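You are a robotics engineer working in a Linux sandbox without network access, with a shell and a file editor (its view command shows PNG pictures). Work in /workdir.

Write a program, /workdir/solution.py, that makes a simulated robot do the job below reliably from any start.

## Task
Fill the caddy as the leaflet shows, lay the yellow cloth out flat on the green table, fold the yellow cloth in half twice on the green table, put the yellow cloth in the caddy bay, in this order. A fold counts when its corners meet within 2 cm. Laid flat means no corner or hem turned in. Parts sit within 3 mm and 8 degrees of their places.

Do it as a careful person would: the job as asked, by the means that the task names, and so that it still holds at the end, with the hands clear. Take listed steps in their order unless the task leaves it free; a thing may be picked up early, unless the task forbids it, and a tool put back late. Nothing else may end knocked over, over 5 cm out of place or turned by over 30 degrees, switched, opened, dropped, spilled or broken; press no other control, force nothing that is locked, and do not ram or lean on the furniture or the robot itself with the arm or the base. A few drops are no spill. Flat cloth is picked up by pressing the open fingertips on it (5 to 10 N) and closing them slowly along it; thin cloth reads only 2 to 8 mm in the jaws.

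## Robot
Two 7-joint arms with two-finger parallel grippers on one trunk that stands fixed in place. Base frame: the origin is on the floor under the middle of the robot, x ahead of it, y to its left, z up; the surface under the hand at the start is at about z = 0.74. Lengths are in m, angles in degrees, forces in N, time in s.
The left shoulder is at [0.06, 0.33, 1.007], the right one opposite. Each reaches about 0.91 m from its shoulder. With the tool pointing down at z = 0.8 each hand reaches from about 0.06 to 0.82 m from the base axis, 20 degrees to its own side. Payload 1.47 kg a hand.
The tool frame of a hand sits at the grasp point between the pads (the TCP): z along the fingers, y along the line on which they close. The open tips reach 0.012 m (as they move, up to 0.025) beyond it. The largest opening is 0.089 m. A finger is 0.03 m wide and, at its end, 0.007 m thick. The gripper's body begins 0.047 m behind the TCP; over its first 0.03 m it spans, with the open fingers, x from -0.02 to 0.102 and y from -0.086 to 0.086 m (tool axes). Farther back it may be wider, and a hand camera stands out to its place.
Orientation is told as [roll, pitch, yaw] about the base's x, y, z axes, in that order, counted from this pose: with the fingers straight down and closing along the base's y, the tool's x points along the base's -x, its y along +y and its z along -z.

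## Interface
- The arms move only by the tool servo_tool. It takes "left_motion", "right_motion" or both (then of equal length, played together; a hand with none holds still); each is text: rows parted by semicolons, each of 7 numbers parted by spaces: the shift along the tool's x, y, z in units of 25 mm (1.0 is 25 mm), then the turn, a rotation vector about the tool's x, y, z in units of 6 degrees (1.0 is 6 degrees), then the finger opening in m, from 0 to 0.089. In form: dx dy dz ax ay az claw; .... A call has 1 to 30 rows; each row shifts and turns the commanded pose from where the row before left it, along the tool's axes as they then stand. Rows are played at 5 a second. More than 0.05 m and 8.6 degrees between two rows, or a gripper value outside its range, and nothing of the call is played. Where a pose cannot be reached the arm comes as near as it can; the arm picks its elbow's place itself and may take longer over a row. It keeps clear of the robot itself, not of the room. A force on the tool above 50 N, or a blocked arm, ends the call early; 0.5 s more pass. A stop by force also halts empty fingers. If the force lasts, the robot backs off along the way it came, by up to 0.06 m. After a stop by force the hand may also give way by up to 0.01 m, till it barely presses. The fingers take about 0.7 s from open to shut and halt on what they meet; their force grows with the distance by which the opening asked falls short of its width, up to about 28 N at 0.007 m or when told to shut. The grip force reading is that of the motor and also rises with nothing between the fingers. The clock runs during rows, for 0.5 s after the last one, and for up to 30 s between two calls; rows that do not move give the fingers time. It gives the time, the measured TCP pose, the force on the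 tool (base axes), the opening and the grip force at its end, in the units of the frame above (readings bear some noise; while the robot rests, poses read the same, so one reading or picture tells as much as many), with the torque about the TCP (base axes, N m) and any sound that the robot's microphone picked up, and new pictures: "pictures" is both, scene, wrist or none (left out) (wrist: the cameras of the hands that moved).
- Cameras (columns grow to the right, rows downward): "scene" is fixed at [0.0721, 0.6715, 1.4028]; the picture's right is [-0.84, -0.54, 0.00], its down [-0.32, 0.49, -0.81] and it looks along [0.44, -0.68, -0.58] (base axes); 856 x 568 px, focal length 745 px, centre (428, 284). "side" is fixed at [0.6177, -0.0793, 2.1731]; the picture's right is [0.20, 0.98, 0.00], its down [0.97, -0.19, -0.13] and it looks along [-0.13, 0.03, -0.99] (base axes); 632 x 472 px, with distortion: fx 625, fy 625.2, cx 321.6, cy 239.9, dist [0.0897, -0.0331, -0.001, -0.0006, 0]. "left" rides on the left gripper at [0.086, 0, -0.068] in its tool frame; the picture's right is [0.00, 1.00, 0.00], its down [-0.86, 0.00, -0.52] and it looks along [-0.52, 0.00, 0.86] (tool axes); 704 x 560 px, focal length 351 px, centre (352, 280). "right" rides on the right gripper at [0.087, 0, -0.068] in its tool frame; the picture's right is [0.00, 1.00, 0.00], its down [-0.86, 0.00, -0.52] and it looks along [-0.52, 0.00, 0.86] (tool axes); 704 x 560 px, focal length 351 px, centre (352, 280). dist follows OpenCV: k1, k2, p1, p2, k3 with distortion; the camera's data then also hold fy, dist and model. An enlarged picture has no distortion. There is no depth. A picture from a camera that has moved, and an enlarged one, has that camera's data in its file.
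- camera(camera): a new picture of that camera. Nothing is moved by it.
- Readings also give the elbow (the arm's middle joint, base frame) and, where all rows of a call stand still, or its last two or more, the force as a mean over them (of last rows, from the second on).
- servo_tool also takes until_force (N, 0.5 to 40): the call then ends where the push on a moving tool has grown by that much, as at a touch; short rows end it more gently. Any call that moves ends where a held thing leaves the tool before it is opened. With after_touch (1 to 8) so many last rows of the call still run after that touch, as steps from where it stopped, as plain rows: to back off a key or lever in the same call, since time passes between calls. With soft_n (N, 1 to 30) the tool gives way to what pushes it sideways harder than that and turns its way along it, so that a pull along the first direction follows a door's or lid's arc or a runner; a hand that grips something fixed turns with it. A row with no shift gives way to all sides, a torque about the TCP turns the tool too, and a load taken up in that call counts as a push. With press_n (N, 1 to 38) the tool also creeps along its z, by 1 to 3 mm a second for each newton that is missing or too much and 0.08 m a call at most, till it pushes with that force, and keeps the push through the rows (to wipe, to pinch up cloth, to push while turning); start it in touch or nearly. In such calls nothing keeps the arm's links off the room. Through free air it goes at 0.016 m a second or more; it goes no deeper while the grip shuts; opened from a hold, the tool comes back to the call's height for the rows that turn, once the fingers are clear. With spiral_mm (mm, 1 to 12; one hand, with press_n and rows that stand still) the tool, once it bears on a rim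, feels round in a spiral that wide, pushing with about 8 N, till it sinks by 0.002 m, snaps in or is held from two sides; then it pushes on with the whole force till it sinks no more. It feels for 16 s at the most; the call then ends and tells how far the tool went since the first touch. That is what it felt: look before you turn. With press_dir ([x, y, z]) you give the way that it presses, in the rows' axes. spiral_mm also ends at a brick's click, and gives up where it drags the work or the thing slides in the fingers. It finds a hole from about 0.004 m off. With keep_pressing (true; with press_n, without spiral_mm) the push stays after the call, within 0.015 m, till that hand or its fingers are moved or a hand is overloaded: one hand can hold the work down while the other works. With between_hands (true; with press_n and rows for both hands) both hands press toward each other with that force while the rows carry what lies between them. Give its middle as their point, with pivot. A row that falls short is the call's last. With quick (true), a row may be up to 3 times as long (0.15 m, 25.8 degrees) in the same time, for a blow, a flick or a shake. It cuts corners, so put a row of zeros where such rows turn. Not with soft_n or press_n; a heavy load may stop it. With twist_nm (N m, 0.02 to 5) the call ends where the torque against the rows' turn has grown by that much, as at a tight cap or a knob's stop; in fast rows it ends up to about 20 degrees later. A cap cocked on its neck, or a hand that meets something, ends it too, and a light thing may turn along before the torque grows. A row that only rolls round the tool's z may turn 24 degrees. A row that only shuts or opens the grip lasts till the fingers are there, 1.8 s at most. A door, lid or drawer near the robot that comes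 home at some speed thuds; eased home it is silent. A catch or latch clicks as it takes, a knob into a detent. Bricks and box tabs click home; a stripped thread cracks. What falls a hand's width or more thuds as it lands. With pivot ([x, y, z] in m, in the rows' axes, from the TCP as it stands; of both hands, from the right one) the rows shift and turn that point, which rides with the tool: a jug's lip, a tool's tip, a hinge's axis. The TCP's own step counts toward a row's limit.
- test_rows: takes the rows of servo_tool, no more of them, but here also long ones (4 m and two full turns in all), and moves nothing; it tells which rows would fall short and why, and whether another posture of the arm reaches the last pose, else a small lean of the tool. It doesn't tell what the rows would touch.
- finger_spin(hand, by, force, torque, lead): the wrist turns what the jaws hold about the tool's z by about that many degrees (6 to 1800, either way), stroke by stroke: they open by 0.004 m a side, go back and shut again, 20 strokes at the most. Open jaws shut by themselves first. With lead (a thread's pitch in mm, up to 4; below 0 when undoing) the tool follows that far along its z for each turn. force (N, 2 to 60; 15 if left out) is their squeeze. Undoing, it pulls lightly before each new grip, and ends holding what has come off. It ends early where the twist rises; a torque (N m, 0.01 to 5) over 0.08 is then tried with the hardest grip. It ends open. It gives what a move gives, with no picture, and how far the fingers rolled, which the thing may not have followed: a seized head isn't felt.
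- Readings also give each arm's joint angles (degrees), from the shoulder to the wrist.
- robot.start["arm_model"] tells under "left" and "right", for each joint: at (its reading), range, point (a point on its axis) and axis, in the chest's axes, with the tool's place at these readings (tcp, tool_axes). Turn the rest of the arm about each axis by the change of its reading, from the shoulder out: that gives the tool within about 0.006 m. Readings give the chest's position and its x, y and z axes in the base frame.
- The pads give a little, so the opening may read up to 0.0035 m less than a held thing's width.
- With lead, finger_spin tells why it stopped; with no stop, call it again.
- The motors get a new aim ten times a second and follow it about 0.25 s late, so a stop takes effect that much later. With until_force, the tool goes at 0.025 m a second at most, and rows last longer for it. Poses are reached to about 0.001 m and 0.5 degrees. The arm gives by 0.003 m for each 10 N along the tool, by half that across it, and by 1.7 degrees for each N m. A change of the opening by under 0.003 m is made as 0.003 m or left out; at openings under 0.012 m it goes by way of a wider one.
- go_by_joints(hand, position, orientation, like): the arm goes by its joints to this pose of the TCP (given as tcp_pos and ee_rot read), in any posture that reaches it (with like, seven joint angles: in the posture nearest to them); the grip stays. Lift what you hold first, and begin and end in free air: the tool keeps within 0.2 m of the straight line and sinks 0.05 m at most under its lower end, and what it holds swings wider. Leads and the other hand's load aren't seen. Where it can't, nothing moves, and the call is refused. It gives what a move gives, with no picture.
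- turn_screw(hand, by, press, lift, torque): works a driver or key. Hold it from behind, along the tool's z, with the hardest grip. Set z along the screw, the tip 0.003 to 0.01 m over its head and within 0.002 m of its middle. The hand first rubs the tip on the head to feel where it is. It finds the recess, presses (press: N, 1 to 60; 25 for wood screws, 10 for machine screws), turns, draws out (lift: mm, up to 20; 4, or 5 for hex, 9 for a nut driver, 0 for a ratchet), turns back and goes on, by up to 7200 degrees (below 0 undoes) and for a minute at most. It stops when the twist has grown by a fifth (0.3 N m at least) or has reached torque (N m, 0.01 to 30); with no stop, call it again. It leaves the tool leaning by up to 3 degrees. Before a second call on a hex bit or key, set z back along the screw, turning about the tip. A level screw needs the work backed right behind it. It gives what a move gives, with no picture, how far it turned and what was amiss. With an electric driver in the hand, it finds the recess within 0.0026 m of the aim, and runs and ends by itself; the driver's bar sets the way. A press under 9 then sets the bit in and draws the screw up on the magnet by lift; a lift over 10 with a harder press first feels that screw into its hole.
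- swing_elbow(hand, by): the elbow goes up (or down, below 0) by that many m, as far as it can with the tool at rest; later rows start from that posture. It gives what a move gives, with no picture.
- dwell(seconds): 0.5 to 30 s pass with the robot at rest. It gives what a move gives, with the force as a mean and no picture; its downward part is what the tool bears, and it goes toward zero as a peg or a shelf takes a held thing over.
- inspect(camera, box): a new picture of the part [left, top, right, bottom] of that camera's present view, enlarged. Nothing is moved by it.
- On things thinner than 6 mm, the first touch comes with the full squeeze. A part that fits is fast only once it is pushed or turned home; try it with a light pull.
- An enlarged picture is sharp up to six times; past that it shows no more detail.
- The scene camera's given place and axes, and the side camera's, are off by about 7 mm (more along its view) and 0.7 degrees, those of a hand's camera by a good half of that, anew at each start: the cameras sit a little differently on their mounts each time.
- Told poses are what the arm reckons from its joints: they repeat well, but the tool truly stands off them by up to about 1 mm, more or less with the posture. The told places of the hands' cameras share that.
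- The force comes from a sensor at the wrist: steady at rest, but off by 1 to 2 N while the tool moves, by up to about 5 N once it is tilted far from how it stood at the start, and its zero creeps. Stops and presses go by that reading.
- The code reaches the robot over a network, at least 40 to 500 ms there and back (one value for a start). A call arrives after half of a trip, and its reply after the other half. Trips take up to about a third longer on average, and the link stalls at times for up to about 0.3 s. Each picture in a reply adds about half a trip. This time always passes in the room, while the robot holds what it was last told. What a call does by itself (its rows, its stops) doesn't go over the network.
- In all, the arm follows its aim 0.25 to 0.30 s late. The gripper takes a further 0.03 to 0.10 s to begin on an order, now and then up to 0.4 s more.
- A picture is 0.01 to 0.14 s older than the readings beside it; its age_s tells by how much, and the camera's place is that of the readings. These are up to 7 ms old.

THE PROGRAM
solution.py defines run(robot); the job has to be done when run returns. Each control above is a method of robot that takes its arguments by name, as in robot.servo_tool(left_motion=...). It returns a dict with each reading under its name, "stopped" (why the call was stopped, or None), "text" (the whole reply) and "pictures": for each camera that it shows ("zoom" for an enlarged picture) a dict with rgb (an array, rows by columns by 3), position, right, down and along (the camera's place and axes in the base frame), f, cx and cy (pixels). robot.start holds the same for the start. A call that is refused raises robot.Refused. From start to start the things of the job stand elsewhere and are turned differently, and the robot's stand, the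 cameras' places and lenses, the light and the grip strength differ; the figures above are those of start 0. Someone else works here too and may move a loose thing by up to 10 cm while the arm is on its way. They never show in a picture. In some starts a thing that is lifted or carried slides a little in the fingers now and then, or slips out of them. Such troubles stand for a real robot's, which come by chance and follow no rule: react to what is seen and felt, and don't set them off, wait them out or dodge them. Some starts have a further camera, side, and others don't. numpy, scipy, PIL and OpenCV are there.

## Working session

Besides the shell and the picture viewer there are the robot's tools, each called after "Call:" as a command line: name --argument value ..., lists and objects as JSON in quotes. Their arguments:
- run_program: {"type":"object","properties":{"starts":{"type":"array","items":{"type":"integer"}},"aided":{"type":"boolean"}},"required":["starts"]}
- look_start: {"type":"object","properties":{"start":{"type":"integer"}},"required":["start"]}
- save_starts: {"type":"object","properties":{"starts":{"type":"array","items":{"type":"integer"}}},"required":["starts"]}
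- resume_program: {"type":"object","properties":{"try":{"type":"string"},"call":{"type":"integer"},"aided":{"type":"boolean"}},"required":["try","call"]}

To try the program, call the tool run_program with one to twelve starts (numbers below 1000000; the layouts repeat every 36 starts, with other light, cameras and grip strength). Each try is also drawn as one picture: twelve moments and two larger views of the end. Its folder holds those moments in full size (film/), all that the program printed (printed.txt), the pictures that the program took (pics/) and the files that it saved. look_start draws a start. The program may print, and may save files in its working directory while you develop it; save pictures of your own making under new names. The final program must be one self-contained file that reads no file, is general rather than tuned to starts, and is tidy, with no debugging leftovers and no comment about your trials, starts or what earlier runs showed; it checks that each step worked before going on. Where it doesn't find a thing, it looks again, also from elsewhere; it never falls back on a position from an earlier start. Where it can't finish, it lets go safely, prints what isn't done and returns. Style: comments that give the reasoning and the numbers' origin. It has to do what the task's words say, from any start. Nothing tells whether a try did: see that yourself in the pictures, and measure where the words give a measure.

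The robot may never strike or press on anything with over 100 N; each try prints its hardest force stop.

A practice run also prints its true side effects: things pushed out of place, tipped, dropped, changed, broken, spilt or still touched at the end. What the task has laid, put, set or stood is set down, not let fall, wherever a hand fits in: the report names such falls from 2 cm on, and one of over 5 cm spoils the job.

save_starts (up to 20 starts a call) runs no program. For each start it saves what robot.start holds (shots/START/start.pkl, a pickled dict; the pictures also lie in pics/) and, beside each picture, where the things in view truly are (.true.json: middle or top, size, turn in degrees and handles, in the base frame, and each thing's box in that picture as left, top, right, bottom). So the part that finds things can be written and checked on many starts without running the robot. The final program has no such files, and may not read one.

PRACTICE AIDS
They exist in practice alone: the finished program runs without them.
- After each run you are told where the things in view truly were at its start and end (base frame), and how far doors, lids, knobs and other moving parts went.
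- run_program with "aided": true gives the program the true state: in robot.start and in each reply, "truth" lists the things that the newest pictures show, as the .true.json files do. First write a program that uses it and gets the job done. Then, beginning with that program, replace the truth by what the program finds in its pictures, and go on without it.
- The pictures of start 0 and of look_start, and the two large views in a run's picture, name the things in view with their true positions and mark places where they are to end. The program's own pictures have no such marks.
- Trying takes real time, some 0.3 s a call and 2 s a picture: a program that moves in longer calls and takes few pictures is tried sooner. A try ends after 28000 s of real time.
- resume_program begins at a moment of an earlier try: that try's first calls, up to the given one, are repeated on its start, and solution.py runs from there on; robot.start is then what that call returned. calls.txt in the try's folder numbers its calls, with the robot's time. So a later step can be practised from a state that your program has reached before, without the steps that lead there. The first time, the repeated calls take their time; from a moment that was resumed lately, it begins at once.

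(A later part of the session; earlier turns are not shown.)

```bash
cd /workdir && cat src/10_core.py src/20_see.py src/30_caddy.py
```

```text
from functools import cached_property
from itertools import product

import numpy as np
import cv2
from scipy.ndimage import gaussian_filter1d, map_coordinates
from scipy.optimize import least_squares, minimize
from scipy.spatial.transform import Rotation

# ---------------------------------------------------------------- the robot

TABLE = 0.74                # table height, from the task's text
TIP = 0.025                 # nearly shut fingertips reach this far beyond the TCP
WIDE = 0.089                # largest opening
SHOULDER = {"left": np.array([0.06, 0.33, 1.007]), "right": np.array([0.06, -0.33, 1.007])}
# From the arm model: upper arm and forearm together are 0.649 m long; the TCP lies
# 0.247 m beyond the wrist along the tool and 0.076 m beside it.
ARM, WRIST_BACK, WRIST_SIDE = 0.649, 0.247, 0.076
DOWN = np.diag([-1.0, 1.0, -1.0])   # tool axes at roll, pitch and yaw 0


class Trouble(Exception):
    """A step did not go as planned; the caller looks again and decides anew."""


def unit(v):
    return np.asarray(v, float) / max(np.linalg.norm(v), 1e-9)


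def heading(v):
    return np.degrees(np.arctan2(v[1], v[0]))


def towards(angle):
    return np.array([np.cos(np.radians(angle)), np.sin(np.radians(angle))])


def wrap(angle, period=360.0):
    return (angle + period / 2) % period - period / 2


def lean_matrix(lean):
    return cv2.Rodrigues(np.radians([lean[1], -lean[0], 0.0]))[0]


class Pose:
    """A TCP pose: place, yaw, and lean (the level direction in which the fingers point
    away from straight down; its length is the angle). The yaw is not wrapped, so that
    a move between two poses turns the way that the last joint has room for."""

    def __init__(self, xy, z, yaw, lean=(0.0, 0.0)):
        self.p = np.array([xy[0], xy[1], z], float)
        self.yaw = float(yaw)
        self.lean = np.array(lean, float)
        c, s = towards(yaw)
        self.axes = lean_matrix(self.lean) @ np.array([[c, -s, 0], [s, c, 0], [0, 0, 1]]) @ DOWN

    def world(self, points):
        return self.p + np.asarray(points) @ self.axes.T

    def at(self, z):
        return Pose(self.p, z, self.yaw, self.lean)

    def shifted(self, d):
        return Pose(self.p + d, self.p[2] + d[2], self.yaw, self.lean)

    def mix(self, other, t):
        p = self.p + t * (other.p - self.p)
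        return Pose(p, p[2], self.yaw + t * (other.yaw - self.yaw), self.lean + t * (other.lean - self.lean))

    def row_to(self, other, opening):
        """The servo's row, in its units of 25 mm and 6 degrees."""
        spin = Rotation.from_matrix(self.axes.T @ other.axes).as_rotvec(degrees=True)
        return [*(self.axes.T @ (other.p - self.p) / 0.025), *(spin / 6), opening]


def azimuth(hand, p):
    return heading(np.asarray(p[:2]) - SHOULDER[hand][:2])


def mid_yaw(hand, p):
    """The yaw at which the last joint is in the middle of its range."""
    return azimuth(hand, p) + (180.0 if hand == "left" else -180.0)


def yaw_choices(hand, p, yaw, period=180.0):
    """The yaws, whole periods apart, that the last joint (175 degrees each way) allows."""
    all_turns = yaw + period * np.arange(-round(720 / period), round(720 / period) + 1)
    return [y for y in all_turns if abs(y - mid_yaw(hand, p)) <= 172]


def stretch_of(hand, pose):
    """Distance from shoulder to wrist at this pose."""
    z = pose.axes[:, 2]
    d = pose.p - WRIST_BACK * z - SHOULDER[hand]
    along = d @ z
    return np.hypot(along, np.linalg.norm(d - along * z) - WRIST_SIDE)


def reaching(hand, xy, z, yaw, spare=0.02):
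    """The pose at this place with the least outward lean that brings it into reach."""
    out = towards(azimuth(hand, xy))
    for angle in range(0, 76, 3):
        pose = Pose(xy, z, yaw, angle * out)
        if stretch_of(hand, pose) <= ARM - spare:
            break
    return pose


class Arm:
    """The arm's kinematics, from the model that the robot gives at the start."""

    def __init__(self, hand, start):
        model, chest = start["arm_model"][hand], np.array(start["chest position"])
        self.hand, self.at, self.range = hand, np.array(model["at"]), np.array(model["range"])
        self.axis, self.point = [unit(a) for a in model["axis"]], np.array(model["point"]) + chest
        self.tcp, self.tool = np.array(model["tcp"]) + chest, np.array(model["tool_axes"]).T

    def forward(self, joints):
        """The TCP, the tool's axes, and a point on each joint's axis and its direction."""
        turn, shift, points, axes = np.eye(3), np.zeros(3), [], []
        for axis, point, angle in zip(self.axis, self.point, np.radians(joints - self.at)):
            points.append(turn @ point + shift)
            axes.append(turn @ axis)
            turn = turn @ cv2.Rodrigues(axis * angle)[0]
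            shift = points[-1] - turn @ point
        return turn @ self.tcp + shift, turn @ self.tool, np.array(points), np.array(axes)

    def solve(self, pose):
        """The joint angles for a pose with the elbow straight up (third joint at 0), which
        keeps it from the wall and the wrist from its ends; None if there are none."""
        if stretch_of(self.hand, pose) > ARM:
            return None
        sign = 1 if self.hand == "left" else -1
        joints = np.array([-sign * azimuth(self.hand, pose.p), 10, 0, 95, 0, 70, sign * (pose.yaw - mid_yaw(self.hand, pose.p))])
        free = np.arange(7) != 2
        for _ in range(25):
            tcp, tool, points, axes = self.forward(joints)
            miss = np.concatenate([pose.p - tcp, 0.3 * cv2.Rodrigues(pose.axes @ tool.T)[0].ravel()])
            if np.linalg.norm(miss) < 0.0005:
                # The elbow is straight at 23 degrees; near that the tool can't be steered.
                inside = np.all(joints > self.range[:, 0] + 5) and np.all(joints < self.range[:, 1] - 5) and joints[3] > 40
                return joints if inside and abs(joints[4]) < 100 else None
            slopes = np.vstack([np.cross(axes, tcp - points).T, 0.3 * axes.T])[:, free]
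            step = np.degrees(np.linalg.solve(slopes.T @ slopes + 1e-5 * np.eye(6), slopes.T @ miss))
            joints[free] += step * min(1, 25 / np.abs(step).max())
        return None


class Rig:
    """Moves in the base frame, on top of the robot's rows."""

    def __init__(self, robot):
        self.robot = robot
        self.now = dict(robot.start)
        self.arms = {h: Arm(h, robot.start) for h in SHOULDER}
        self.asked = {h: 0.0 if self.width(h) < 0.012 else self.width(h) for h in SHOULDER}
        self.aim = {h: None for h in SHOULDER}              # the commanded poses, where known
        self.mount = {h: np.zeros(6) for h in SHOULDER}     # corrections of the hand cameras

    def note(self, reply):
        self.now.update(reply)
        return reply

    @staticmethod
    def check(stopped):
        if stopped:
            raise Trouble(stopped)

    def width(self, hand):
        return self.now[hand + "_grip_width"]

    def force(self, hand):
        return np.array(self.now[hand + "_contact_force"], float)

    def joints(self, hand):
        return np.array(self.now[hand + "_joint angles"], float)

    def pose(self, hand):
        p, joints = self.now[hand + "_tcp_pos"], self.joints(hand)
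        axes = Rotation.from_euler("xyz", self.now[hand + "_ee_rot"], degrees=True).as_matrix() @ DOWN
        lean = unit(axes[:2, 2]) * np.degrees(np.arccos(np.clip(-axes[2, 2], -1, 1)))
        yaw = heading(lean_matrix(lean).T @ axes @ DOWN[:, 0])
        near = mid_yaw(hand, p) + (joints[6] if hand == "left" else -joints[6])
        return Pose(p, p[2], near + wrap(yaw - near), lean)

    def commanded(self, hand):
        """Rows count from the commanded pose. The arm rests up to 1 mm and 0.5 degrees off
        it, so the reading stands in for it only where it is not known."""
        aim = self.aim[hand]
        return aim if aim is not None and self.is_at(hand, aim, 0.002, 1.0) else self.pose(hand)

    def is_at(self, hand, pose, within=0.003, degrees=2.5):
        now = self.pose(hand)
        return (np.linalg.norm(now.p - pose.p) < within
                and np.hypot(now.yaw - pose.yaw, np.linalg.norm(now.lean - pose.lean)) < degrees)

    def swing(self, hand, pose, joints):
        """Goes to a pose by the joints, each turning evenly to these angles. The robot refuses
        a swing that strays far from the straight line; such a one is made in three parts."""
        def attempt(position, axes, like):
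            angles = Rotation.from_matrix(axes @ DOWN).as_euler("xyz", degrees=True)
            try:
                self.note(self.robot.go_by_joints(hand=hand, position=position.tolist(), orientation=angles.tolist(), like=like.tolist()))
            except self.robot.Refused:
                return "the move was refused"
            return self.now["stopped"]

        first, self.aim[hand] = self.joints(hand), pose
        stopped = attempt(pose.p, pose.axes, joints)
        if stopped == "the move was refused":
            for between in (first + (joints - first) / 3, joints - (joints - first) / 3):
                self.check(attempt(*self.arms[hand].forward(between)[:2], between))
            stopped = attempt(pose.p, pose.axes, joints)
        return stopped

    def play(self, rows, **options):
        """Plays rows of any number; tells why they were stopped, or None."""
        if "press_n" in options:
            self.aim.update({hand: None for hand in rows})
        for i in range(0, len(next(iter(rows.values()))), 30):
            texts = {h + "_motion": ";".join(" ".join("%.5f" % v for v in row) for row in r[i:i + 30])
                     for h, r in rows.items()}
            try:
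                stopped = self.note(self.robot.servo_tool(**texts, **options))["stopped"]
            except self.robot.Refused:
                stopped = "the move was refused"
            if stopped:
                self.aim.update({hand: None for hand in rows})
                return stopped
        return None

    def go(self, ways, grip=None, speed=0.22, settle=0, **options):
        """Moves one or both hands, in step, through their lists of poses."""
        ways = {h: [self.commanded(h)] + (w if isinstance(w, list) else [w]) for h, w in ways.items()}
        for hand in ways if grip is not None else ():
            self.asked[hand] = grip
        rows = {h: [] for h in ways}
        turn = 16.0 if options.get("quick") else 8.0        # degrees a row; 8.6 are allowed
        for k in range(len(next(iter(ways.values()))) - 1):
            count = max(max(np.linalg.norm(w[k + 1].p - w[k].p) / (speed / 5),
                            np.hypot(w[k + 1].yaw - w[k].yaw, np.linalg.norm(w[k + 1].lean - w[k].lean)) / turn)
                        for w in ways.values())
            count = max(1, int(np.ceil(count)))
            for hand, w in ways.items():
                steps = [w[k].mix(w[k + 1], i / count) for i in range(count + 1)]
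                rows[hand] += [a.row_to(b, self.asked[hand]) for a, b in zip(steps, steps[1:])]
        for hand in ways:
            self.aim[hand] = ways[hand][-1]
            rows[hand] += [[0] * 6 + [self.asked[hand]]] * settle
        return self.play(rows, **options)

    def glide(self, hand, stations):
        """Moves a hand and its fingers together, slowly, through these poses with their openings.
        The arm follows a row later than the fingers do, so its part comes a row earlier."""
        rows = []
        for (a, before), (b, after) in zip([(self.commanded(hand), self.asked[hand])] + stations, stations):
            count = int(np.ceil(max(np.linalg.norm(b.p - a.p) / 0.007, abs(after - before) / 0.008, 1)))
            rows += [a.mix(b, i / count).row_to(a.mix(b, (i + 1) / count), before + (after - before) * i / count) for i in range(count)]
        self.aim[hand], self.asked[hand] = stations[-1]
        return self.play({hand: rows + [[0] * 6 + [self.asked[hand]]]})

    def fingers(self, hands, openings, **options):
        """Sets the openings one after the other, with the tools at rest."""
        for hand in hands:
            self.asked[hand] = openings[-1]
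        return self.play({h: [[0] * 6 + [w] for w in openings] for h in hands}, **options)

    def look(self, hand):
        picture = self.note(self.robot.camera(camera=hand))["pictures"][hand]
        return View(picture, self.mount[hand], self.width(hand))


class View:
    """A picture with its pinhole camera, corrected by a shift and a turn in its own axes."""

    def __init__(self, picture, mount=np.zeros(6), opening=WIDE):
        self.rgb, self.opening = picture["rgb"], opening
        self.told_origin = np.array(picture["position"], float)
        told = np.column_stack([picture["right"], picture["down"], picture["along"]])
        self.told_axes = Rotation.from_matrix(told).as_matrix()
        self.lens = np.array([[picture["f"], 0, picture["cx"] - 0.5],
                              [0, picture.get("fy", picture["f"]), picture["cy"] - 0.5], [0, 0, 1]])
        if picture.get("dist") is not None:
            self.rgb = cv2.undistort(self.rgb, self.lens, np.array(picture["dist"], float))
        self.correct(mount)

    @cached_property
    def image(self):
        return balanced(self.rgb)

    @cached_property
    def masks(self):
        return colour_masks(self.image)

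    def correct(self, mount):
        self.origin = self.told_origin + self.told_axes @ mount[:3]
        self.axes = self.told_axes @ Rotation.from_rotvec(mount[3:]).as_matrix()

    def pixel(self, points):
        q = (np.asarray(points, float) - self.origin) @ self.axes @ self.lens.T
        return q[..., :2] / np.maximum(q[..., 2:], 1e-6)

    def pixel_size(self, point):
        return max((point - self.origin) @ self.axes[:, 2], 0.02) / self.lens[0, 0]

    def point(self, pixels, z):
        """Where the rays through these pixels meet the level z."""
        pixels = np.asarray(pixels, float)
        rays = np.concatenate([pixels, np.ones_like(pixels[..., :1])], -1) @ np.linalg.inv(self.lens).T @ self.axes.T
        return self.origin + rays * (z - self.origin[2]) / rays[..., 2:]

    def from_above(self, image, corner, size, z, step=0.001):
        """The image laid out on the level z: rows run along x and columns along y from the corner."""
        level = np.column_stack([[0, step, 0], [step, 0, 0], np.array([*corner, z]) - self.origin])
        shape = (int(size[1] / step), int(size[0] / step))
        return cv2.warpPerspective(image, self.lens @ self.axes.T @ level, shape,
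                                   flags=cv2.INTER_LINEAR | cv2.WARP_INVERSE_MAP)


# ---------------------------------------------------------------- colours

# Measured on the things' tops in white-balanced pictures. A highlight makes a colour paler but
# keeps its hue, which stayed within 3 degrees (5 on the lace pack) in every light.
# For each: the hue, the hues allowed to each side, and the least and the most saturation.
COLOURS = {
    "red jar": (2, 8, 0.2, 1), "brown jar": (20, 6, 0.12, 0.7), "suede pack": (30, 6, 0.45, 1),
    "dauber": (37, 7, 0.2, 0.6), "table": (115, 45, 0.06, 0.25), "cleaner bottle": (166, 14, 0.27, 1),
    "spray can": (222, 14, 0.25, 1), "lace pack": (265, 22, 0.15, 1), "cloth": (52, 15, 0.42, 1),
}
TABLE_TINT = np.array([1.0, 1.06, 0.85]) / 2.91     # the green table's share of red, green and blue
WHITE = np.float32([1.08, 1.0, 0.92])               # paper and highlights, once the table has that tint


def balanced(rgb, blur=0.8):
    """The picture with its colour cast taken out and the table's brightness set to 340
    (summed over red, green and blue); the green table serves as the grey card."""
    image = cv2.GaussianBlur(rgb.astype(np.float32), (0, 0), blur)
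    flat = image[::4, ::4].reshape(-1, 3)
    flat = flat[flat[:, 1] > 45]
    share = flat / flat.sum(1, keepdims=True)
    tint, level = TABLE_TINT, 340.0
    for radius in (0.06, 0.04, 0.02):
        near = (np.linalg.norm(share - tint, axis=1) < radius) & (share[:, 1] > share[:, [0, 2]].mean(1) + 0.02)
        if near.sum() > 100:
            tint, level = np.median(share[near], 0), np.median(flat[near].sum(1))
    return image * (TABLE_TINT / tint * 340.0 / level).astype(np.float32)


def colour_masks(image):
    """For each known colour, the pixels that have it."""
    red, green, blue = np.moveaxis(image / WHITE, -1, 0)
    x, y = 2 * red - green - blue, 3 ** 0.5 * (green - blue)
    hue, light = np.degrees(np.arctan2(y, x)), (red + green + blue) / 340
    saturation = np.hypot(x, y) / 2 / (np.maximum(red, np.maximum(green, blue)) + 5)
    masks = {name: (np.abs(wrap(hue - h)) < span) & (saturation > least) & (saturation < most)
             for name, (h, span, least, most) in COLOURS.items()}
    # The black lid mirrors the lamp (then it is grey) or the table (then it is a dark green).
    grey = (~masks["table"] | (saturation < 0.08) | (light < 0.45)) & (saturation < 0.2)
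    masks.update({"black jar": grey & (light < 0.85), "paper": grey & (light > 0.6)})
    return masks


def sample(mask, pixels):
    """The mask at these pixels; NaN outside the picture."""
    column, row = np.moveaxis(np.rint(pixels).astype(int), -1, 0)
    inside = (row >= 0) & (row < mask.shape[0]) & (column >= 0) & (column < mask.shape[1])
    return np.where(inside, mask[row * inside, column * inside], np.nan)


# ---------------------------------------------------------------- the caddy

# Measured in rectified pictures, in the caddy's own frame (origin in the middle of its
# outline, x towards the block with the holes): two rows of four holes on a 61.5 mm grid.
CADDY_HALF = np.array([0.1545, 0.123])
CADDY_TOP = TABLE + 0.036
BLOCK_FROM = 0.0315
BAY_MIDDLE, BAY_HALF, BAY_FLOOR = np.array([-0.058, 0.0]), np.array([0.09, 0.116]), TABLE + 0.006
NEAR_ROW, FAR_ROW = 0.06225, 0.12375
COLUMNS = 0.0615 * np.array([1.5, 0.5, -0.5, -1.5])
# The leaflet's view from above. A hole is (middle, half size); one half size is a radius.
HOLES = {
    "cleaner bottle": ((FAR_ROW, COLUMNS[0]), (0.018,)),
    "spray can": ((FAR_ROW, COLUMNS[1]), (0.020,)),
    "suede pack": ((FAR_ROW, COLUMNS[2]), (0.014, 0.020)),
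    "lace pack": ((FAR_ROW, COLUMNS[3]), (0.012, 0.023)),
    "black jar": ((NEAR_ROW, COLUMNS[0]), (0.0215,)),
    "brown jar": ((NEAR_ROW, COLUMNS[1]), (0.0215,)),
    "red jar": ((NEAR_ROW, COLUMNS[2]), (0.0215,)),
    "dauber": ((NEAR_ROW, COLUMNS[3]), (0.0155,)),
}


def turned(points, angle):
    c, s = towards(angle)
    return np.asarray(points, float) @ np.array([[c, s], [-s, c]])


def lifted(points, z):
    points = np.asarray(points, float)
    return np.concatenate([points, np.broadcast_to(z, points.shape[:-1])[..., None]], -1)


def rim(half, count=32):
    """Points round a circle or a rectangle, and their outward normals."""
    if len(half) == 1:
        normals = towards(np.arange(count) * 360 / count).T
        return normals * half[0], normals
    t = np.linspace(-0.75, 0.75, count // 4)
    sides = [np.array(n, float) for n in ((1, 0), (0, 1), (-1, 0), (0, -1))]
    points = np.vstack([(n + np.outer(t, n[::-1])) * half for n in sides])
    return points, np.repeat(sides, len(t), 0)


class Caddy:
    def __init__(self, xy, angle, top=CADDY_TOP):
        self.xy, self.angle, self.top = np.array(xy, float), float(angle), float(top)

    def world(self, points):
        return self.xy + turned(points, self.angle)

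    def local(self, points):
        return turned(np.asarray(points)[..., :2] - self.xy, -self.angle)

    def hole(self, name):
        return self.world(HOLES[name][0])

    def in_bay(self, points):
        """How far inside the bay's walls these points lie."""
        return (BAY_HALF - np.abs(self.local(points) - BAY_MIDDLE)).min(-1)


def find_caddy(view, empty=True):
    """The best match of the caddy in a picture: its score and the caddy. While it is empty, the
    block with its holes tells it best, and later its whole outline."""
    step, corner, size = 0.002, np.array([0.1, -0.7]), (0.85, 1.3)
    image = view.image
    # Wood stands out by red over green; in the holes and on the table this is low.
    plan = view.from_above(np.clip(image[..., 0] - image[..., 1], 0, 60 if empty else 12), corner, size, CADDY_TOP, step)
    # A fine check pattern keeps blank parts of the plan from matching everything.
    plan += 2 * (np.indices(plan.shape).sum(0) % 2)
    middle, half = (((BLOCK_FROM + CADDY_HALF[0]) / 2, 0), np.array([45, 75])) if empty else ((0, 0), np.array([100, 90]))
    grid = np.stack(np.mgrid[-half[0]:half[0] + 1, -half[1]:half[1] + 1], -1) * step
    best = (0.0, None)
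    for angle in range(-24, 25, 4):
        q = turned(grid, -angle) + middle
        wood = np.all(np.abs(q) < CADDY_HALF, -1) * np.where((q[..., 0] > BLOCK_FROM) == empty, 1.0, 0.7)
        for centre, hole in HOLES.values():
            d = q - centre
            wood[np.linalg.norm(d, axis=-1) < hole[0] if len(hole) == 1 else np.all(np.abs(d) < hole, -1)] = 0.3 if empty else 0.7
        match = cv2.matchTemplate(plan, cv2.GaussianBlur(wood.astype(np.float32), (0, 0), 0.7), cv2.TM_CCOEFF_NORMED)
        _, score, _, (column, row) = cv2.minMaxLoc(match)
        if score > best[0]:
            best = (score, Caddy(corner + (half + (row, column)) * step - turned(middle, angle), angle))
    return best


def caddy_edges(view, image, caddy, names, reach):
    """Where the caddy's outline and the rims of these holes show, looked for within reach (m)
    of where they should: their points and normals in the caddy's frame, the pixels found, and
    which of them are rims."""
    outline, facing = rim(CADDY_HALF, 96)
    # The top's edge stands against the table only on the sides that face away from the camera.
    away = ((outline - caddy.local(view.origin)) * facing).sum(1) > 0
    points = np.vstack([outline[away]] + [rim(HOLES[n][1])[0] + HOLES[n][0] for n in names])
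    normals = np.vstack([facing[away]] + [rim(HOLES[n][1])[1] for n in names])
    rows = np.arange(len(points))
    is_rim = rows >= away.sum()
    offsets, step = np.linspace(-reach - 0.002, reach + 0.002, 41, retstep=True)
    pixels = view.pixel(lifted(caddy.world(points[:, None] + offsets[:, None] * normals[:, None]), caddy.top))
    red, green = (map_coordinates(image[..., c], [pixels[..., 1], pixels[..., 0]], order=1) for c in (0, 1))
    # Going outwards, a rim brightens from the hole's shade, and the outline turns from red to green.
    rise = gaussian_filter1d(np.where(is_rim[:, None], red, green - red), 0.0005 / step, axis=1, order=1) / step
    at = np.argmax(np.where(np.abs(offsets) <= reach, rise, -np.inf), axis=1)
    before, peak, after = (rise[rows, at + k] for k in (-1, 0, 1))
    warmth, aside = red / (green + 1), int(0.0018 / step)
    inner, outer = warmth[rows, at - aside], warmth[rows, at + aside]
    # Fingers and parts in the way are left out by the colours on both sides.
    good = ((peak > before) & (peak > after) & (red.min(1) > 5)
            & np.where(is_rim, (peak > 40 * red[rows, at]) & (outer > 1.35) & (outer < 2.1) & (inner > 1.15),
                       (inner > 1.25) & (outer < 1.06) & (outer > 0.85)))
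    share = 0.5 * (before - after) / np.minimum(before - 2 * peak + after, -1e-9)
    found = pixels[rows, at] + share[:, None] * (pixels[rows, at + 1] - pixels[rows, at - 1]) / 2
    return points[good], normals[good], found[good], is_rim[good]


def fit_caddy(views, caddy, names, reaches, doubt=1.0, mount=None, apparent=None):
    """Fits the caddy's place, which is in doubt by so much (m), to the edges seen and, given
    a first guess of it and where the caddy seems to be in each view, the camera's mount too.
    Gives the caddy, the mount, and how many edge points agree in the direction that is held
    least well."""
    images = [balanced(view.rgb, 0.7) for view in views]
    x = np.concatenate([caddy.xy, [np.radians(caddy.angle), caddy.top], np.zeros(6) if mount is None else mount])
    first = np.concatenate([x[:3], [CADDY_TOP], np.zeros(6)])
    # How far each unknown may be off: by the task's text, a mount by about 4 mm (more along
    # its view) and 0.4 degrees.
    spread = np.array([doubt, doubt, doubt / 0.15, 0.0005, 0.004, 0.004, 0.010, 0.007, 0.007, 0.007])
    free = np.array([True] * 3 + [mount is not None] * 7)

    def apply(values):
        x[free] = values
        for view in views if mount is not None else ():
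            view.correct(x[4:])
        return Caddy(x[:2], np.degrees(x[2]), x[3])

    def misses(values):
        guess = apply(values)
        found = np.vstack([view.point(e[2], guess.top) for view, e in zip(views, edges)])
        miss = ((guess.local(found) - points) * normals).sum(1)
        # Blur moves every rim the same little way along its normal, which tells nothing of the place.
        return miss - is_rim * (np.median(miss[is_rim]) if is_rim.sum() > 20 else 0)

    def residuals(values):
        # Stray points count for little. All points of a view share the error of the arm's told
        # pose, so together they weigh as much as about six measurements of 0.4 mm.
        miss = misses(values) / 0.0004
        return np.concatenate([miss / (1 + miss ** 2) ** 0.25 * np.sqrt(6 * len(views) / len(miss)), ((x - first) / spread)[free]])

    for reach in reaches:
        caddy = apply(x[free])
        places, apparent = apparent or [caddy] * len(views), None
        edges = [caddy_edges(view, image, place, names, reach) for view, image, place in zip(views, images, places)]
        points, normals, _, is_rim = (np.concatenate(e) for e in zip(*edges))
        if len(points) < 12:
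            return caddy, x[4:], 0
        fit = least_squares(residuals, x[free], x_scale=0.001, max_nfev=40)
        agreeing = normals[np.abs(misses(fit.x)) < 0.0007]
    return apply(fit.x), x[4:].copy(), np.linalg.eigvalsh(agreeing.T @ agreeing)[0]
```

```bash
cd /workdir && cat src/40_parts.py src/50_bench.py
```

```text
# ---------------------------------------------------------------- the parts

class Part:
    """A part's model, measured in enlarged pictures. It stands on its foot, which has the
    given half size (one number is a radius). The piece in its own colour is given as rings
    (height, radius) or is the whole box. The fingers grip it at one of these widths, their
    tips going so far below its top (the deepest bite first); its hole is so deep."""

    def __init__(self, height, half, widths, bites, depth, rings=None):
        self.height, self.half, self.widths, self.bites, self.depth = height, half, widths, bites, depth
        self.box = rings is None
        if self.box:
            self.shape = np.array([(x * half[0], y * half[1], z) for x in (-1, 1) for y in (-1, 1) for z in (0, height)])
        else:
            self.shape = np.vstack([lifted(rim((r,), 24)[0], z) for z, r in rings])


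LID = ((0.032, 0.0205), (0.049, 0.0205), (0.050, 0.0195))
PARTS = {
    "spray can": Part(0.122, (0.019,), (0.038,), (0.054, 0.048), 0.026, ((0.093, 0.018), (0.119, 0.018), (0.122, 0.016))),
    "cleaner bottle": Part(0.112, (0.017,), (0.034,), (0.058, 0.050), 0.026, ((0.092, 0.0105), (0.110, 0.0105), (0.112, 0.0085))),
    "lace pack": Part(0.072, (0.011, 0.022), (0.022, 0.044), (0.034, 0.026, 0.018), 0.026),
    "suede pack": Part(0.060, (0.013, 0.019), (0.026, 0.038), (0.026, 0.020, 0.014), 0.026),
    "red jar": Part(0.050, (0.0205,), (0.041,), (0.024, 0.018), 0.020, LID),
    "brown jar": Part(0.050, (0.0205,), (0.041,), (0.024, 0.018), 0.020, LID),
    "black jar": Part(0.050, (0.0205,), (0.041,), (0.024, 0.018), 0.020, LID),
    "dauber": Part(0.070, (0.0145,), (0.022,), (0.030, 0.022, 0.016), 0.020,
                   ((0.016, 0.0145), (0.030, 0.0145), (0.064, 0.011), (0.068, 0.009), (0.070, 0.005))),
}
# The leaflet's steps 2 to 5. Within a step the order is free; the hole farthest from the
# right shoulder comes first, so that the hand need not lean over a filled one.
STEPS = (("cleaner bottle", "spray can"), ("suede pack", "lace pack"), ("black jar", "brown jar", "red jar"), ("dauber",))


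class Spot:
    """Where a part stands: the middle of its foot, and its turn."""

    def __init__(self, xy, angle=0.0, z=TABLE):
        self.xy, self.angle, self.z = np.array(xy[:2], float), float(angle), float(z)

    def world(self, points):
        return lifted(self.xy + turned(points[:, :2], self.angle), self.z + points[:, 2])


# The share of its outline that agrees with a picture's edges is over 0.65 for a part seen from
# close by, and mostly over 0.45 from afar; other things of its colour come up to 0.57.
LIKELY, SURE = 0.42, 0.62
AROUND = towards(np.arange(0, 360, 12)).T


def patches(mask, least=40):
    """The outlines of a mask's patches that the picture shows whole."""
    mask = cv2.morphologyEx(mask.astype(np.uint8), cv2.MORPH_OPEN, np.ones((3, 3)))
    for outline in cv2.findContours(mask, cv2.RETR_EXTERNAL, cv2.CHAIN_APPROX_SIMPLE)[0]:
        points = outline[:, 0]
        if cv2.contourArea(outline) > least and points.min() > 0 and np.all(points.max(0) < np.array(mask.shape[::-1]) - 1):
            yield outline


def fit_patch(view, outline, shape_at, guesses):
    """Fits a convex shape to a patch, by how far each reaches in thirty directions of the
    picture. Gives the misfit (m) and the best values for shape_at."""
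    seen = (outline[:, 0] @ AROUND.T).max(0) + 0.5
    pixel_size = view.pixel_size(shape_at(guesses[0]).mean(0))

    def misses(values):
        return ((view.pixel(shape_at(values)) @ AROUND.T).max(0) - seen) * pixel_size

    guess = min(guesses, key=lambda g: np.abs(misses(g)).mean())
    if np.abs(misses(guess)).mean() > 0.012:
        return np.inf, guess
    fit = least_squares(misses, guess, loss="soft_l1", f_scale=0.001, x_scale=0.001, max_nfev=10)
    return np.abs(fit.fun).mean(), fit.x


def fit_edges(view, mask, shape_at, values, reaches):
    """Moves a convex shape onto the sharpest edges near its outline; shadows and highlights,
    which spoil patches of colour, have soft edges. Gives the share of the outline that
    agrees and the values for shape_at."""
    for reach in reaches:
        corners = view.pixel(shape_at(values))
        pixel_size = view.pixel_size(shape_at(values).mean(0))
        hull = cv2.convexHull(corners.astype(np.float32), returnPoints=False)[:, 0]
        first, second = hull, np.roll(hull, -1)
        sides = corners[second] - corners[first]
        lengths = np.linalg.norm(sides, axis=1)
        along = (np.arange(60) + 0.5) * lengths.sum() / 60
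        side = np.searchsorted(np.cumsum(lengths), along)
        share = 1 - ((np.cumsum(lengths)[side] - along) / lengths[side])[:, None]
        normals = sides[side, ::-1] * (1, -1) / lengths[side, None]

        def points_at(v):
            pixels = view.pixel(shape_at(v))
            return pixels[first[side]] * (1 - share) + pixels[second[side]] * share

        offsets = np.arange(-reach / pixel_size - 1, reach / pixel_size + 1, 0.25)
        across = points_at(values)[:, None] + offsets[:, None] * normals[:, None]
        tones = [map_coordinates(view.image[..., c], [across[..., 1], across[..., 0]], order=1, mode="nearest") for c in range(3)]
        change = np.linalg.norm(gaussian_filter1d(np.log(np.array(tones) + 30), 2, axis=2, order=1), axis=0) * 4
        # An edge with the part's own colour just inside it goes before others.
        own = sample(mask, across - 2 * normals[:, None]) > 0
        found, sharp = across[np.arange(60), (change * (1 + 2 * own)).argmax(1)], change.max(1) > 0.04
        if sharp.sum() < 20:
            return 0.0, values

        def misses(v):
            return (((points_at(v) - found) * normals).sum(1) * pixel_size)[sharp]

        def even(v):
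            miss = misses(v)
            return miss - np.clip(np.median(miss), -pixel_size, pixel_size)     # blur grows or shrinks a shape evenly

        fit = least_squares(even, values, loss="cauchy", f_scale=max(0.0004, pixel_size / 2), x_scale=0.001, max_nfev=15)
        values = fit.x
    return np.sum(np.abs(fit.fun) < max(0.0006, 0.8 * pixel_size)) / 60, values


def has_colour(view, name, spot):
    """Whether the picture shows this part's colour on its top."""
    part = PARTS[name]
    top = part.shape[part.shape[:, 2] == part.height]
    pixels = view.pixel(spot.world(np.vstack([top * (k, k, 1) for k in (0.2, 0.4, 0.6, 0.8)])))
    colours = [sample(view.image[..., c], pixels) for c in range(3)]
    return not np.isnan(colours).any() and bool(colour_masks(np.median(colours, 1))[name])


def refit(view, name, spot, reaches=(0.004, 0.002)):
    """The upright part's place, fitted to the edges near where it is thought to be, and how much of its outline agrees."""
    part = PARTS[name]
    # The angle is fitted in units that move a box's corner about as far as a shift does.
    spot_of = lambda v: Spot(v[:2], v[2] * 3000 if part.box else spot.angle, spot.z)
    guess = np.append(spot.xy, spot.angle / 3000) if part.box else spot.xy
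    share, values = fit_edges(view, view.masks[name], lambda v: spot_of(v).world(part.shape), guess, reaches)
    return share * has_colour(view, name, spot_of(values)), spot_of(values)


def sightings(view, name, allowed):
    """The places in a picture where this part may stand upright on the table, as (share of
    its outline that agrees, spot), the best first."""
    part, found = PARTS[name], []
    spot_of = lambda v: Spot(v[:2], v[2] * 3000 if part.box else 0)
    for outline in patches(view.masks[name]):
        left, top, width, height = cv2.boundingRect(outline)
        xy = view.point([left + (width - 1) / 2, top + (height - 1) / 2], TABLE + (part.shape[:, 2].min() + part.height) / 2)[:2]
        if allowed(xy):
            guesses = [np.append(xy, a / 3000) for a in range(0, 180, 15)] if part.box else [xy]
            misfit, values = fit_patch(view, outline, lambda v: spot_of(v).world(part.shape), guesses)
            if misfit < 0.007:
                found.append(refit(view, name, spot_of(values), (0.003 + misfit, 0.003, 0.002)))
    return sorted(found, key=lambda f: -f[0])


# ---------------------------------------------------------------- the leaflet

# An A3 sheet (0.42 by 0.297 m) that leans back by 27 degrees on a prop 0.2 m deep.
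SHEET_HALF, SHEET_LENGTH, SHEET_DEPTH = 0.21, 0.297, 0.2
SHEET_UP = np.array([np.sin(np.radians(27)), 0, np.cos(np.radians(27))])


def find_leaflet(views, caddy):
    """The middle of the leaflet's lower edge and its turn: the place at which paper shows
    just inside the sheet's border and none just outside."""
    def border(inset):
        lower = [inset * SHEET_UP + [0, y, 0] for y in np.linspace(-0.2, 0.2, 15)]
        sides = [s * SHEET_UP + [0, y, 0] for s in np.linspace(0.01, 0.25, 9) for y in (inset - SHEET_HALF, SHEET_HALF - inset)]
        return np.array(lower + sides)

    papers = [view.masks["paper"] for view in views]
    best, span = np.array([*caddy.world((0.27, 0)), 0.0]), np.array([0.12, 0.30, 20])
    for inset in (0.012, 0.005):
        axes = [np.linspace(b - s, b + s, n) for b, s, n in zip(best, span, (17, 31, 9))]
        shifts = np.stack(np.meshgrid(axes[0], axes[1], [TABLE]), -1).reshape(-1, 1, 3)
        scores = np.zeros((len(axes[2]), len(shifts)))
        for i, angle in enumerate(axes[2]):
            for view, paper in zip(views, papers):
                inner, outer = (sample(paper, view.pixel(shifts + Spot((0, 0), angle, 0).world(border(k))))
                                for k in (inset, -inset))
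                scores[i] += np.nansum(inner - outer, axis=1)
        i, j = np.unravel_index(np.argmax(scores), scores.shape)
        best, span = np.array([*shifts[j, 0, :2], axes[2][i]]), np.array([0.02, 0.025, 5])
    return Spot(best[:2], best[2]) if scores.max() >= 10 else None


def table_edges(view, caddy):
    """The x of the table's front edge and the y of its right end, or None if they don't show."""
    step, corner, size = 0.002, caddy.xy - (0.5, 0.9), (0.8, 0.9 - CADDY_HALF[1])
    green, seen = (view.from_above(mask.astype(np.float32), corner, size, TABLE, step)
                   for mask in (view.masks["table"], np.ones(view.rgb.shape[:2])))
    _, labels, stats, _ = cv2.connectedComponentsWithStats(cv2.morphologyEx(np.uint8(green > 0.5), cv2.MORPH_OPEN, np.ones((15, 15))))
    if len(stats) < 2:
        return None
    top, bare = labels == 1 + np.argmax(stats[1:, cv2.CC_STAT_AREA]), (green < 0.1) & (seen > 0.9)
    edges = []
    for axis in (0, 1):
        # An edge is the first row (or column) with table on one side and something else seen on the other.
        votes = (top & np.roll(bare, 3, axis) & ~np.roll(top, 1, axis)).sum(1 - axis)
        votes = np.convolve(votes, np.ones(5), "same")
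        first = np.flatnonzero(top.sum(1 - axis) > 10)[0]
        if votes[first:first + 6].max() < 35:
            return None
        edges.append(corner[axis] + step * (first + np.argmax(votes[first:first + 6])))
    return edges


# ---------------------------------------------------------------- what stands where, and ways round it

CAMERA = np.array([0.086, 0.0, -0.068])     # a hand camera's place in the tool frame


def tip_reach(opening):
    """The fingers swing on links: the tips lie 0.012 m beyond the TCP when wide open."""
    return TIP - 0.013 * (max(opening - 0.012, 0) / 0.077) ** 2


def hand_points(opening):
    """Points on the hand's outside, in the tool frame, measured in enlarged pictures of it."""
    fingers = [(x, side * (opening / 2 + out), tip_reach(opening) - back) for side in (-1, 1) for x in (-0.015, 0, 0.015)
               for out, back in ((0, 0), (0.007, 0), (0.014, 0.008), (0.014, 0.025), (0.017, 0.044), (0.033, 0.054), (0.047, 0.068))]
    body = [(x, y, z) for x, z in ((-0.02, -0.045), (0.03, -0.045), (-0.033, -0.1), (0.036, -0.1))
            for y in np.linspace(-0.052, 0.052, 7)]
    fittings = [(x, y, z) for y in (-0.02, 0, 0.02) for x, z in
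                ((-0.058, -0.08), (-0.04, -0.08), (0.055, -0.085), (0.072, -0.06), (0.09, -0.047), (0.11, -0.06), (0.11, -0.09))]
    return np.vstack([fingers, body, fittings] + [lifted(rim((0.06,), 8)[0], z) for z in (-0.17, -0.26)])


class Bench:
    """What has been seen on the table, and the moves that keep clear of it."""

    def __init__(self, rig):
        self.rig = rig
        self.caddy = self.leaflet = self.front = self.right_end = None
        self.spots = {}         # parts that stand on the table
        self.trust = {}         # how well each was seen there
        self.mirages = []       # places at which a close look did not show the part after all
        self.stowed = set()     # parts that sit in the caddy

    def seat(self, name):
        return Spot(self.caddy.hole(name), self.caddy.angle, self.caddy.top - PARTS[name].depth)

    def gaps(self, points, without=None):
        """How far each point is from the things that stand on the table and from the wall
        (a little less than that near their edges)."""
        def solid(spot, half, top):
            d = np.abs(turned(points[:, :2] - spot.xy, -spot.angle))
            return np.maximum(np.hypot(*d.T) - half[0] if len(half) == 1 else (d - half).max(1), points[:, 2] - top)

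        spots = {**self.spots, **{name: self.seat(name) for name in self.stowed}}
        gaps = [solid(s, PARTS[n].half, s.z + PARTS[n].height) for n, s in spots.items() if n != without]
        # The caddy's top is known to a millimetre, so the fingertips may come nearer to it.
        gaps.append(np.maximum(solid(self.caddy, CADDY_HALF, self.caddy.top - 0.008), self.caddy.in_bay(points)))
        if self.leaflet:
            back, side = turned(points[:, :2] - self.leaflet.xy, -self.leaflet.angle).T
            up = points[:, 2] - TABLE
            gaps.append(np.max([up * SHEET_UP[0] - back * SHEET_UP[2], np.abs(side) - SHEET_HALF, -back,
                                up - SHEET_LENGTH * SHEET_UP[2], back - SHEET_DEPTH], 0) - 0.005)
        if self.right_end:
            gaps.append(points[:, 1] - (self.right_end - 0.085))    # the wall stands 0.09 m past the table's end
        return np.min(gaps, 0)

    def clearance(self, points, without=None):
        """The least gap of a hand's points, also from the arms' own feet (0.075 m in radius) and
        from the plate that these stand on, which is level with the table."""
        feet = min(np.hypot(*(points[:, :2] - shoulder[:2]).T).min() for shoulder in SHOULDER.values()) - 0.075
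        plate = (np.abs(points) - (0.17, 0.49, TABLE)).max(1).min()
        return min(self.gaps(points, without).min(), feet, plate)

    def arm_clearance(self, hand, joints):
        """The housings stand up to 0.11 m round the elbow, 0.09 m round the forearm and 0.06 m round the wrist."""
        elbow, wrist = self.rig.arms[hand].forward(joints)[2][3:5]
        return (self.gaps(np.array([elbow, (elbow + wrist) / 2, wrist])) - (0.11, 0.09, 0.06)).min()

    def posture(self, hand, pose):
        """Joint angles for this pose at which the arm's links are free, or None."""
        joints = self.rig.arms[hand].solve(pose)
        return joints if joints is not None and self.arm_clearance(hand, joints) > 0.005 else None

    def way(self, hand, goal, points, without=None):
        """Poses with their joint angles: up, across at the lowest level that clears everything
        (if need be by way of the free space near the shoulder), to above the goal."""
        arm, start = self.rig.arms[hand], self.rig.commanded(hand)
        # A way that starts nearer to something than the margin need only not get nearer still.
        best = (min(0.004, self.clearance(start.world(points[points[:, 2] < -0.04]), without) - 0.001), None)

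        def raised(pose, level):
            """The pose with its lowest point up at the level, or as near to it as the arm reaches."""
            for lift in np.arange(max(0, level - pose.world(points)[:, 2].min()), -0.01, -0.01):
                higher = pose.at(pose.p[2] + max(lift, 0))
                joints = self.posture(hand, higher)
                if joints is not None:
                    return higher, joints
            return pose, self.rig.joints(hand) if pose is start else None

        def room(a, b):
            along = a + np.linspace(0, 1, 3 + int(np.abs(b - a).max() / 4))[1:, None] * (b - a)
            swept = np.vstack([tcp + points @ tool.T for tcp, tool, _, _ in map(arm.forward, along)])
            return min(self.clearance(swept, without), swept[:, 2].min() - TABLE, self.arm_clearance(hand, (a + b) / 2) + 0.01)

        # A part whose place is not sure might stand anywhere.
        lowest = max([0.05] + [PARTS[n].height + 0.02 for n in set(PARTS) - self.stowed if self.trust.get(n, 0) < SURE])
        middle = start.mix(goal, 0.5)
        hub = SHOULDER[hand][:2] + 0.42 * towards(azimuth(hand, middle.p))
        for stops in ([], [Pose(hub, TABLE, middle.yaw)], [Pose(hub, TABLE, p.yaw, p.lean) for p in (start, goal)]):
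            for level in np.arange(TABLE + lowest, TABLE + 0.3, 0.02):
                corners = [raised(pose, level) for pose in (start, *stops, goal)]
                if all(joints is not None for _, joints in corners):
                    gap = min(room(a[1], b[1]) for a, b in zip(corners, corners[1:]))
                    if gap >= 0.015:
                        return corners
                    best = max(best, (gap, corners), key=lambda b: b[0])
        return best[1]

    def travel(self, hand, goal, opening=None, load=None, without=None):
        """Takes the hand, with the points of its load, to the goal."""
        rig = self.rig
        # The fingers narrow on the way up, and widen only on the way down.
        narrower = opening is not None and opening < rig.width(hand) - 0.003
        points = hand_points(opening if narrower else rig.width(hand))
        corners = self.way(hand, goal, points if load is None else np.vstack([points, load]), without)
        if corners is None:
            raise Trouble("there is no free way")
        if narrower or corners[0][0].p[2] > rig.commanded(hand).p[2] + 0.002:
            rig.check(rig.go({hand: corners[0][0]}, grip=opening if narrower else None))
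        for pose, joints in corners[1:]:
            rig.check(rig.swing(hand, pose, joints))
        if corners[-1][0].p[2] > goal.p[2] + 0.001 or (opening is not None and opening != rig.asked[hand]):
            rig.check(rig.go({hand: goal}, grip=opening, settle=1))
        if not rig.is_at(hand, goal, 0.006):
            raise Trouble("the hand fell short")

    def viewpoint(self, hand, target, distance, yaw, pixel):
        """The least leaning pose, near this yaw, that shows the target at about this pixel
        (the fingers hide the rows past 330), or None."""
        cos, sin = towards(31.2)        # the camera looks in by this angle; its focal length is 351 px
        aside, down = (pixel[0] - 352) / 351, (pixel[1] - 280) / 351
        spot = CAMERA + distance * unit([-sin - down * cos, aside, cos - down * sin])
        for turn in (0, 25, -25, 50, -50, 90, -90):
            for angle in range(0, 51, 5):
                pose = Pose((0, 0), 0, yaw + turn, angle * towards(azimuth(hand, target)))
                pose = pose.shifted(target - pose.world(spot))
                if (stretch_of(hand, pose) < ARM - 0.02 and self.clearance(pose.world(hand_points(WIDE))) > 0.02
                        and self.posture(hand, pose) is not None):
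                    return pose
        return None

    def look_at(self, hand, target, distance, yaw, pixel=(352, 170), opening=WIDE):
        pose = self.viewpoint(hand, np.asarray(target, float), distance, yaw, pixel)
        if pose is None:
            raise Trouble("there is no place to look from")
        self.travel(hand, pose, opening)
        return self.rig.look(hand)
```

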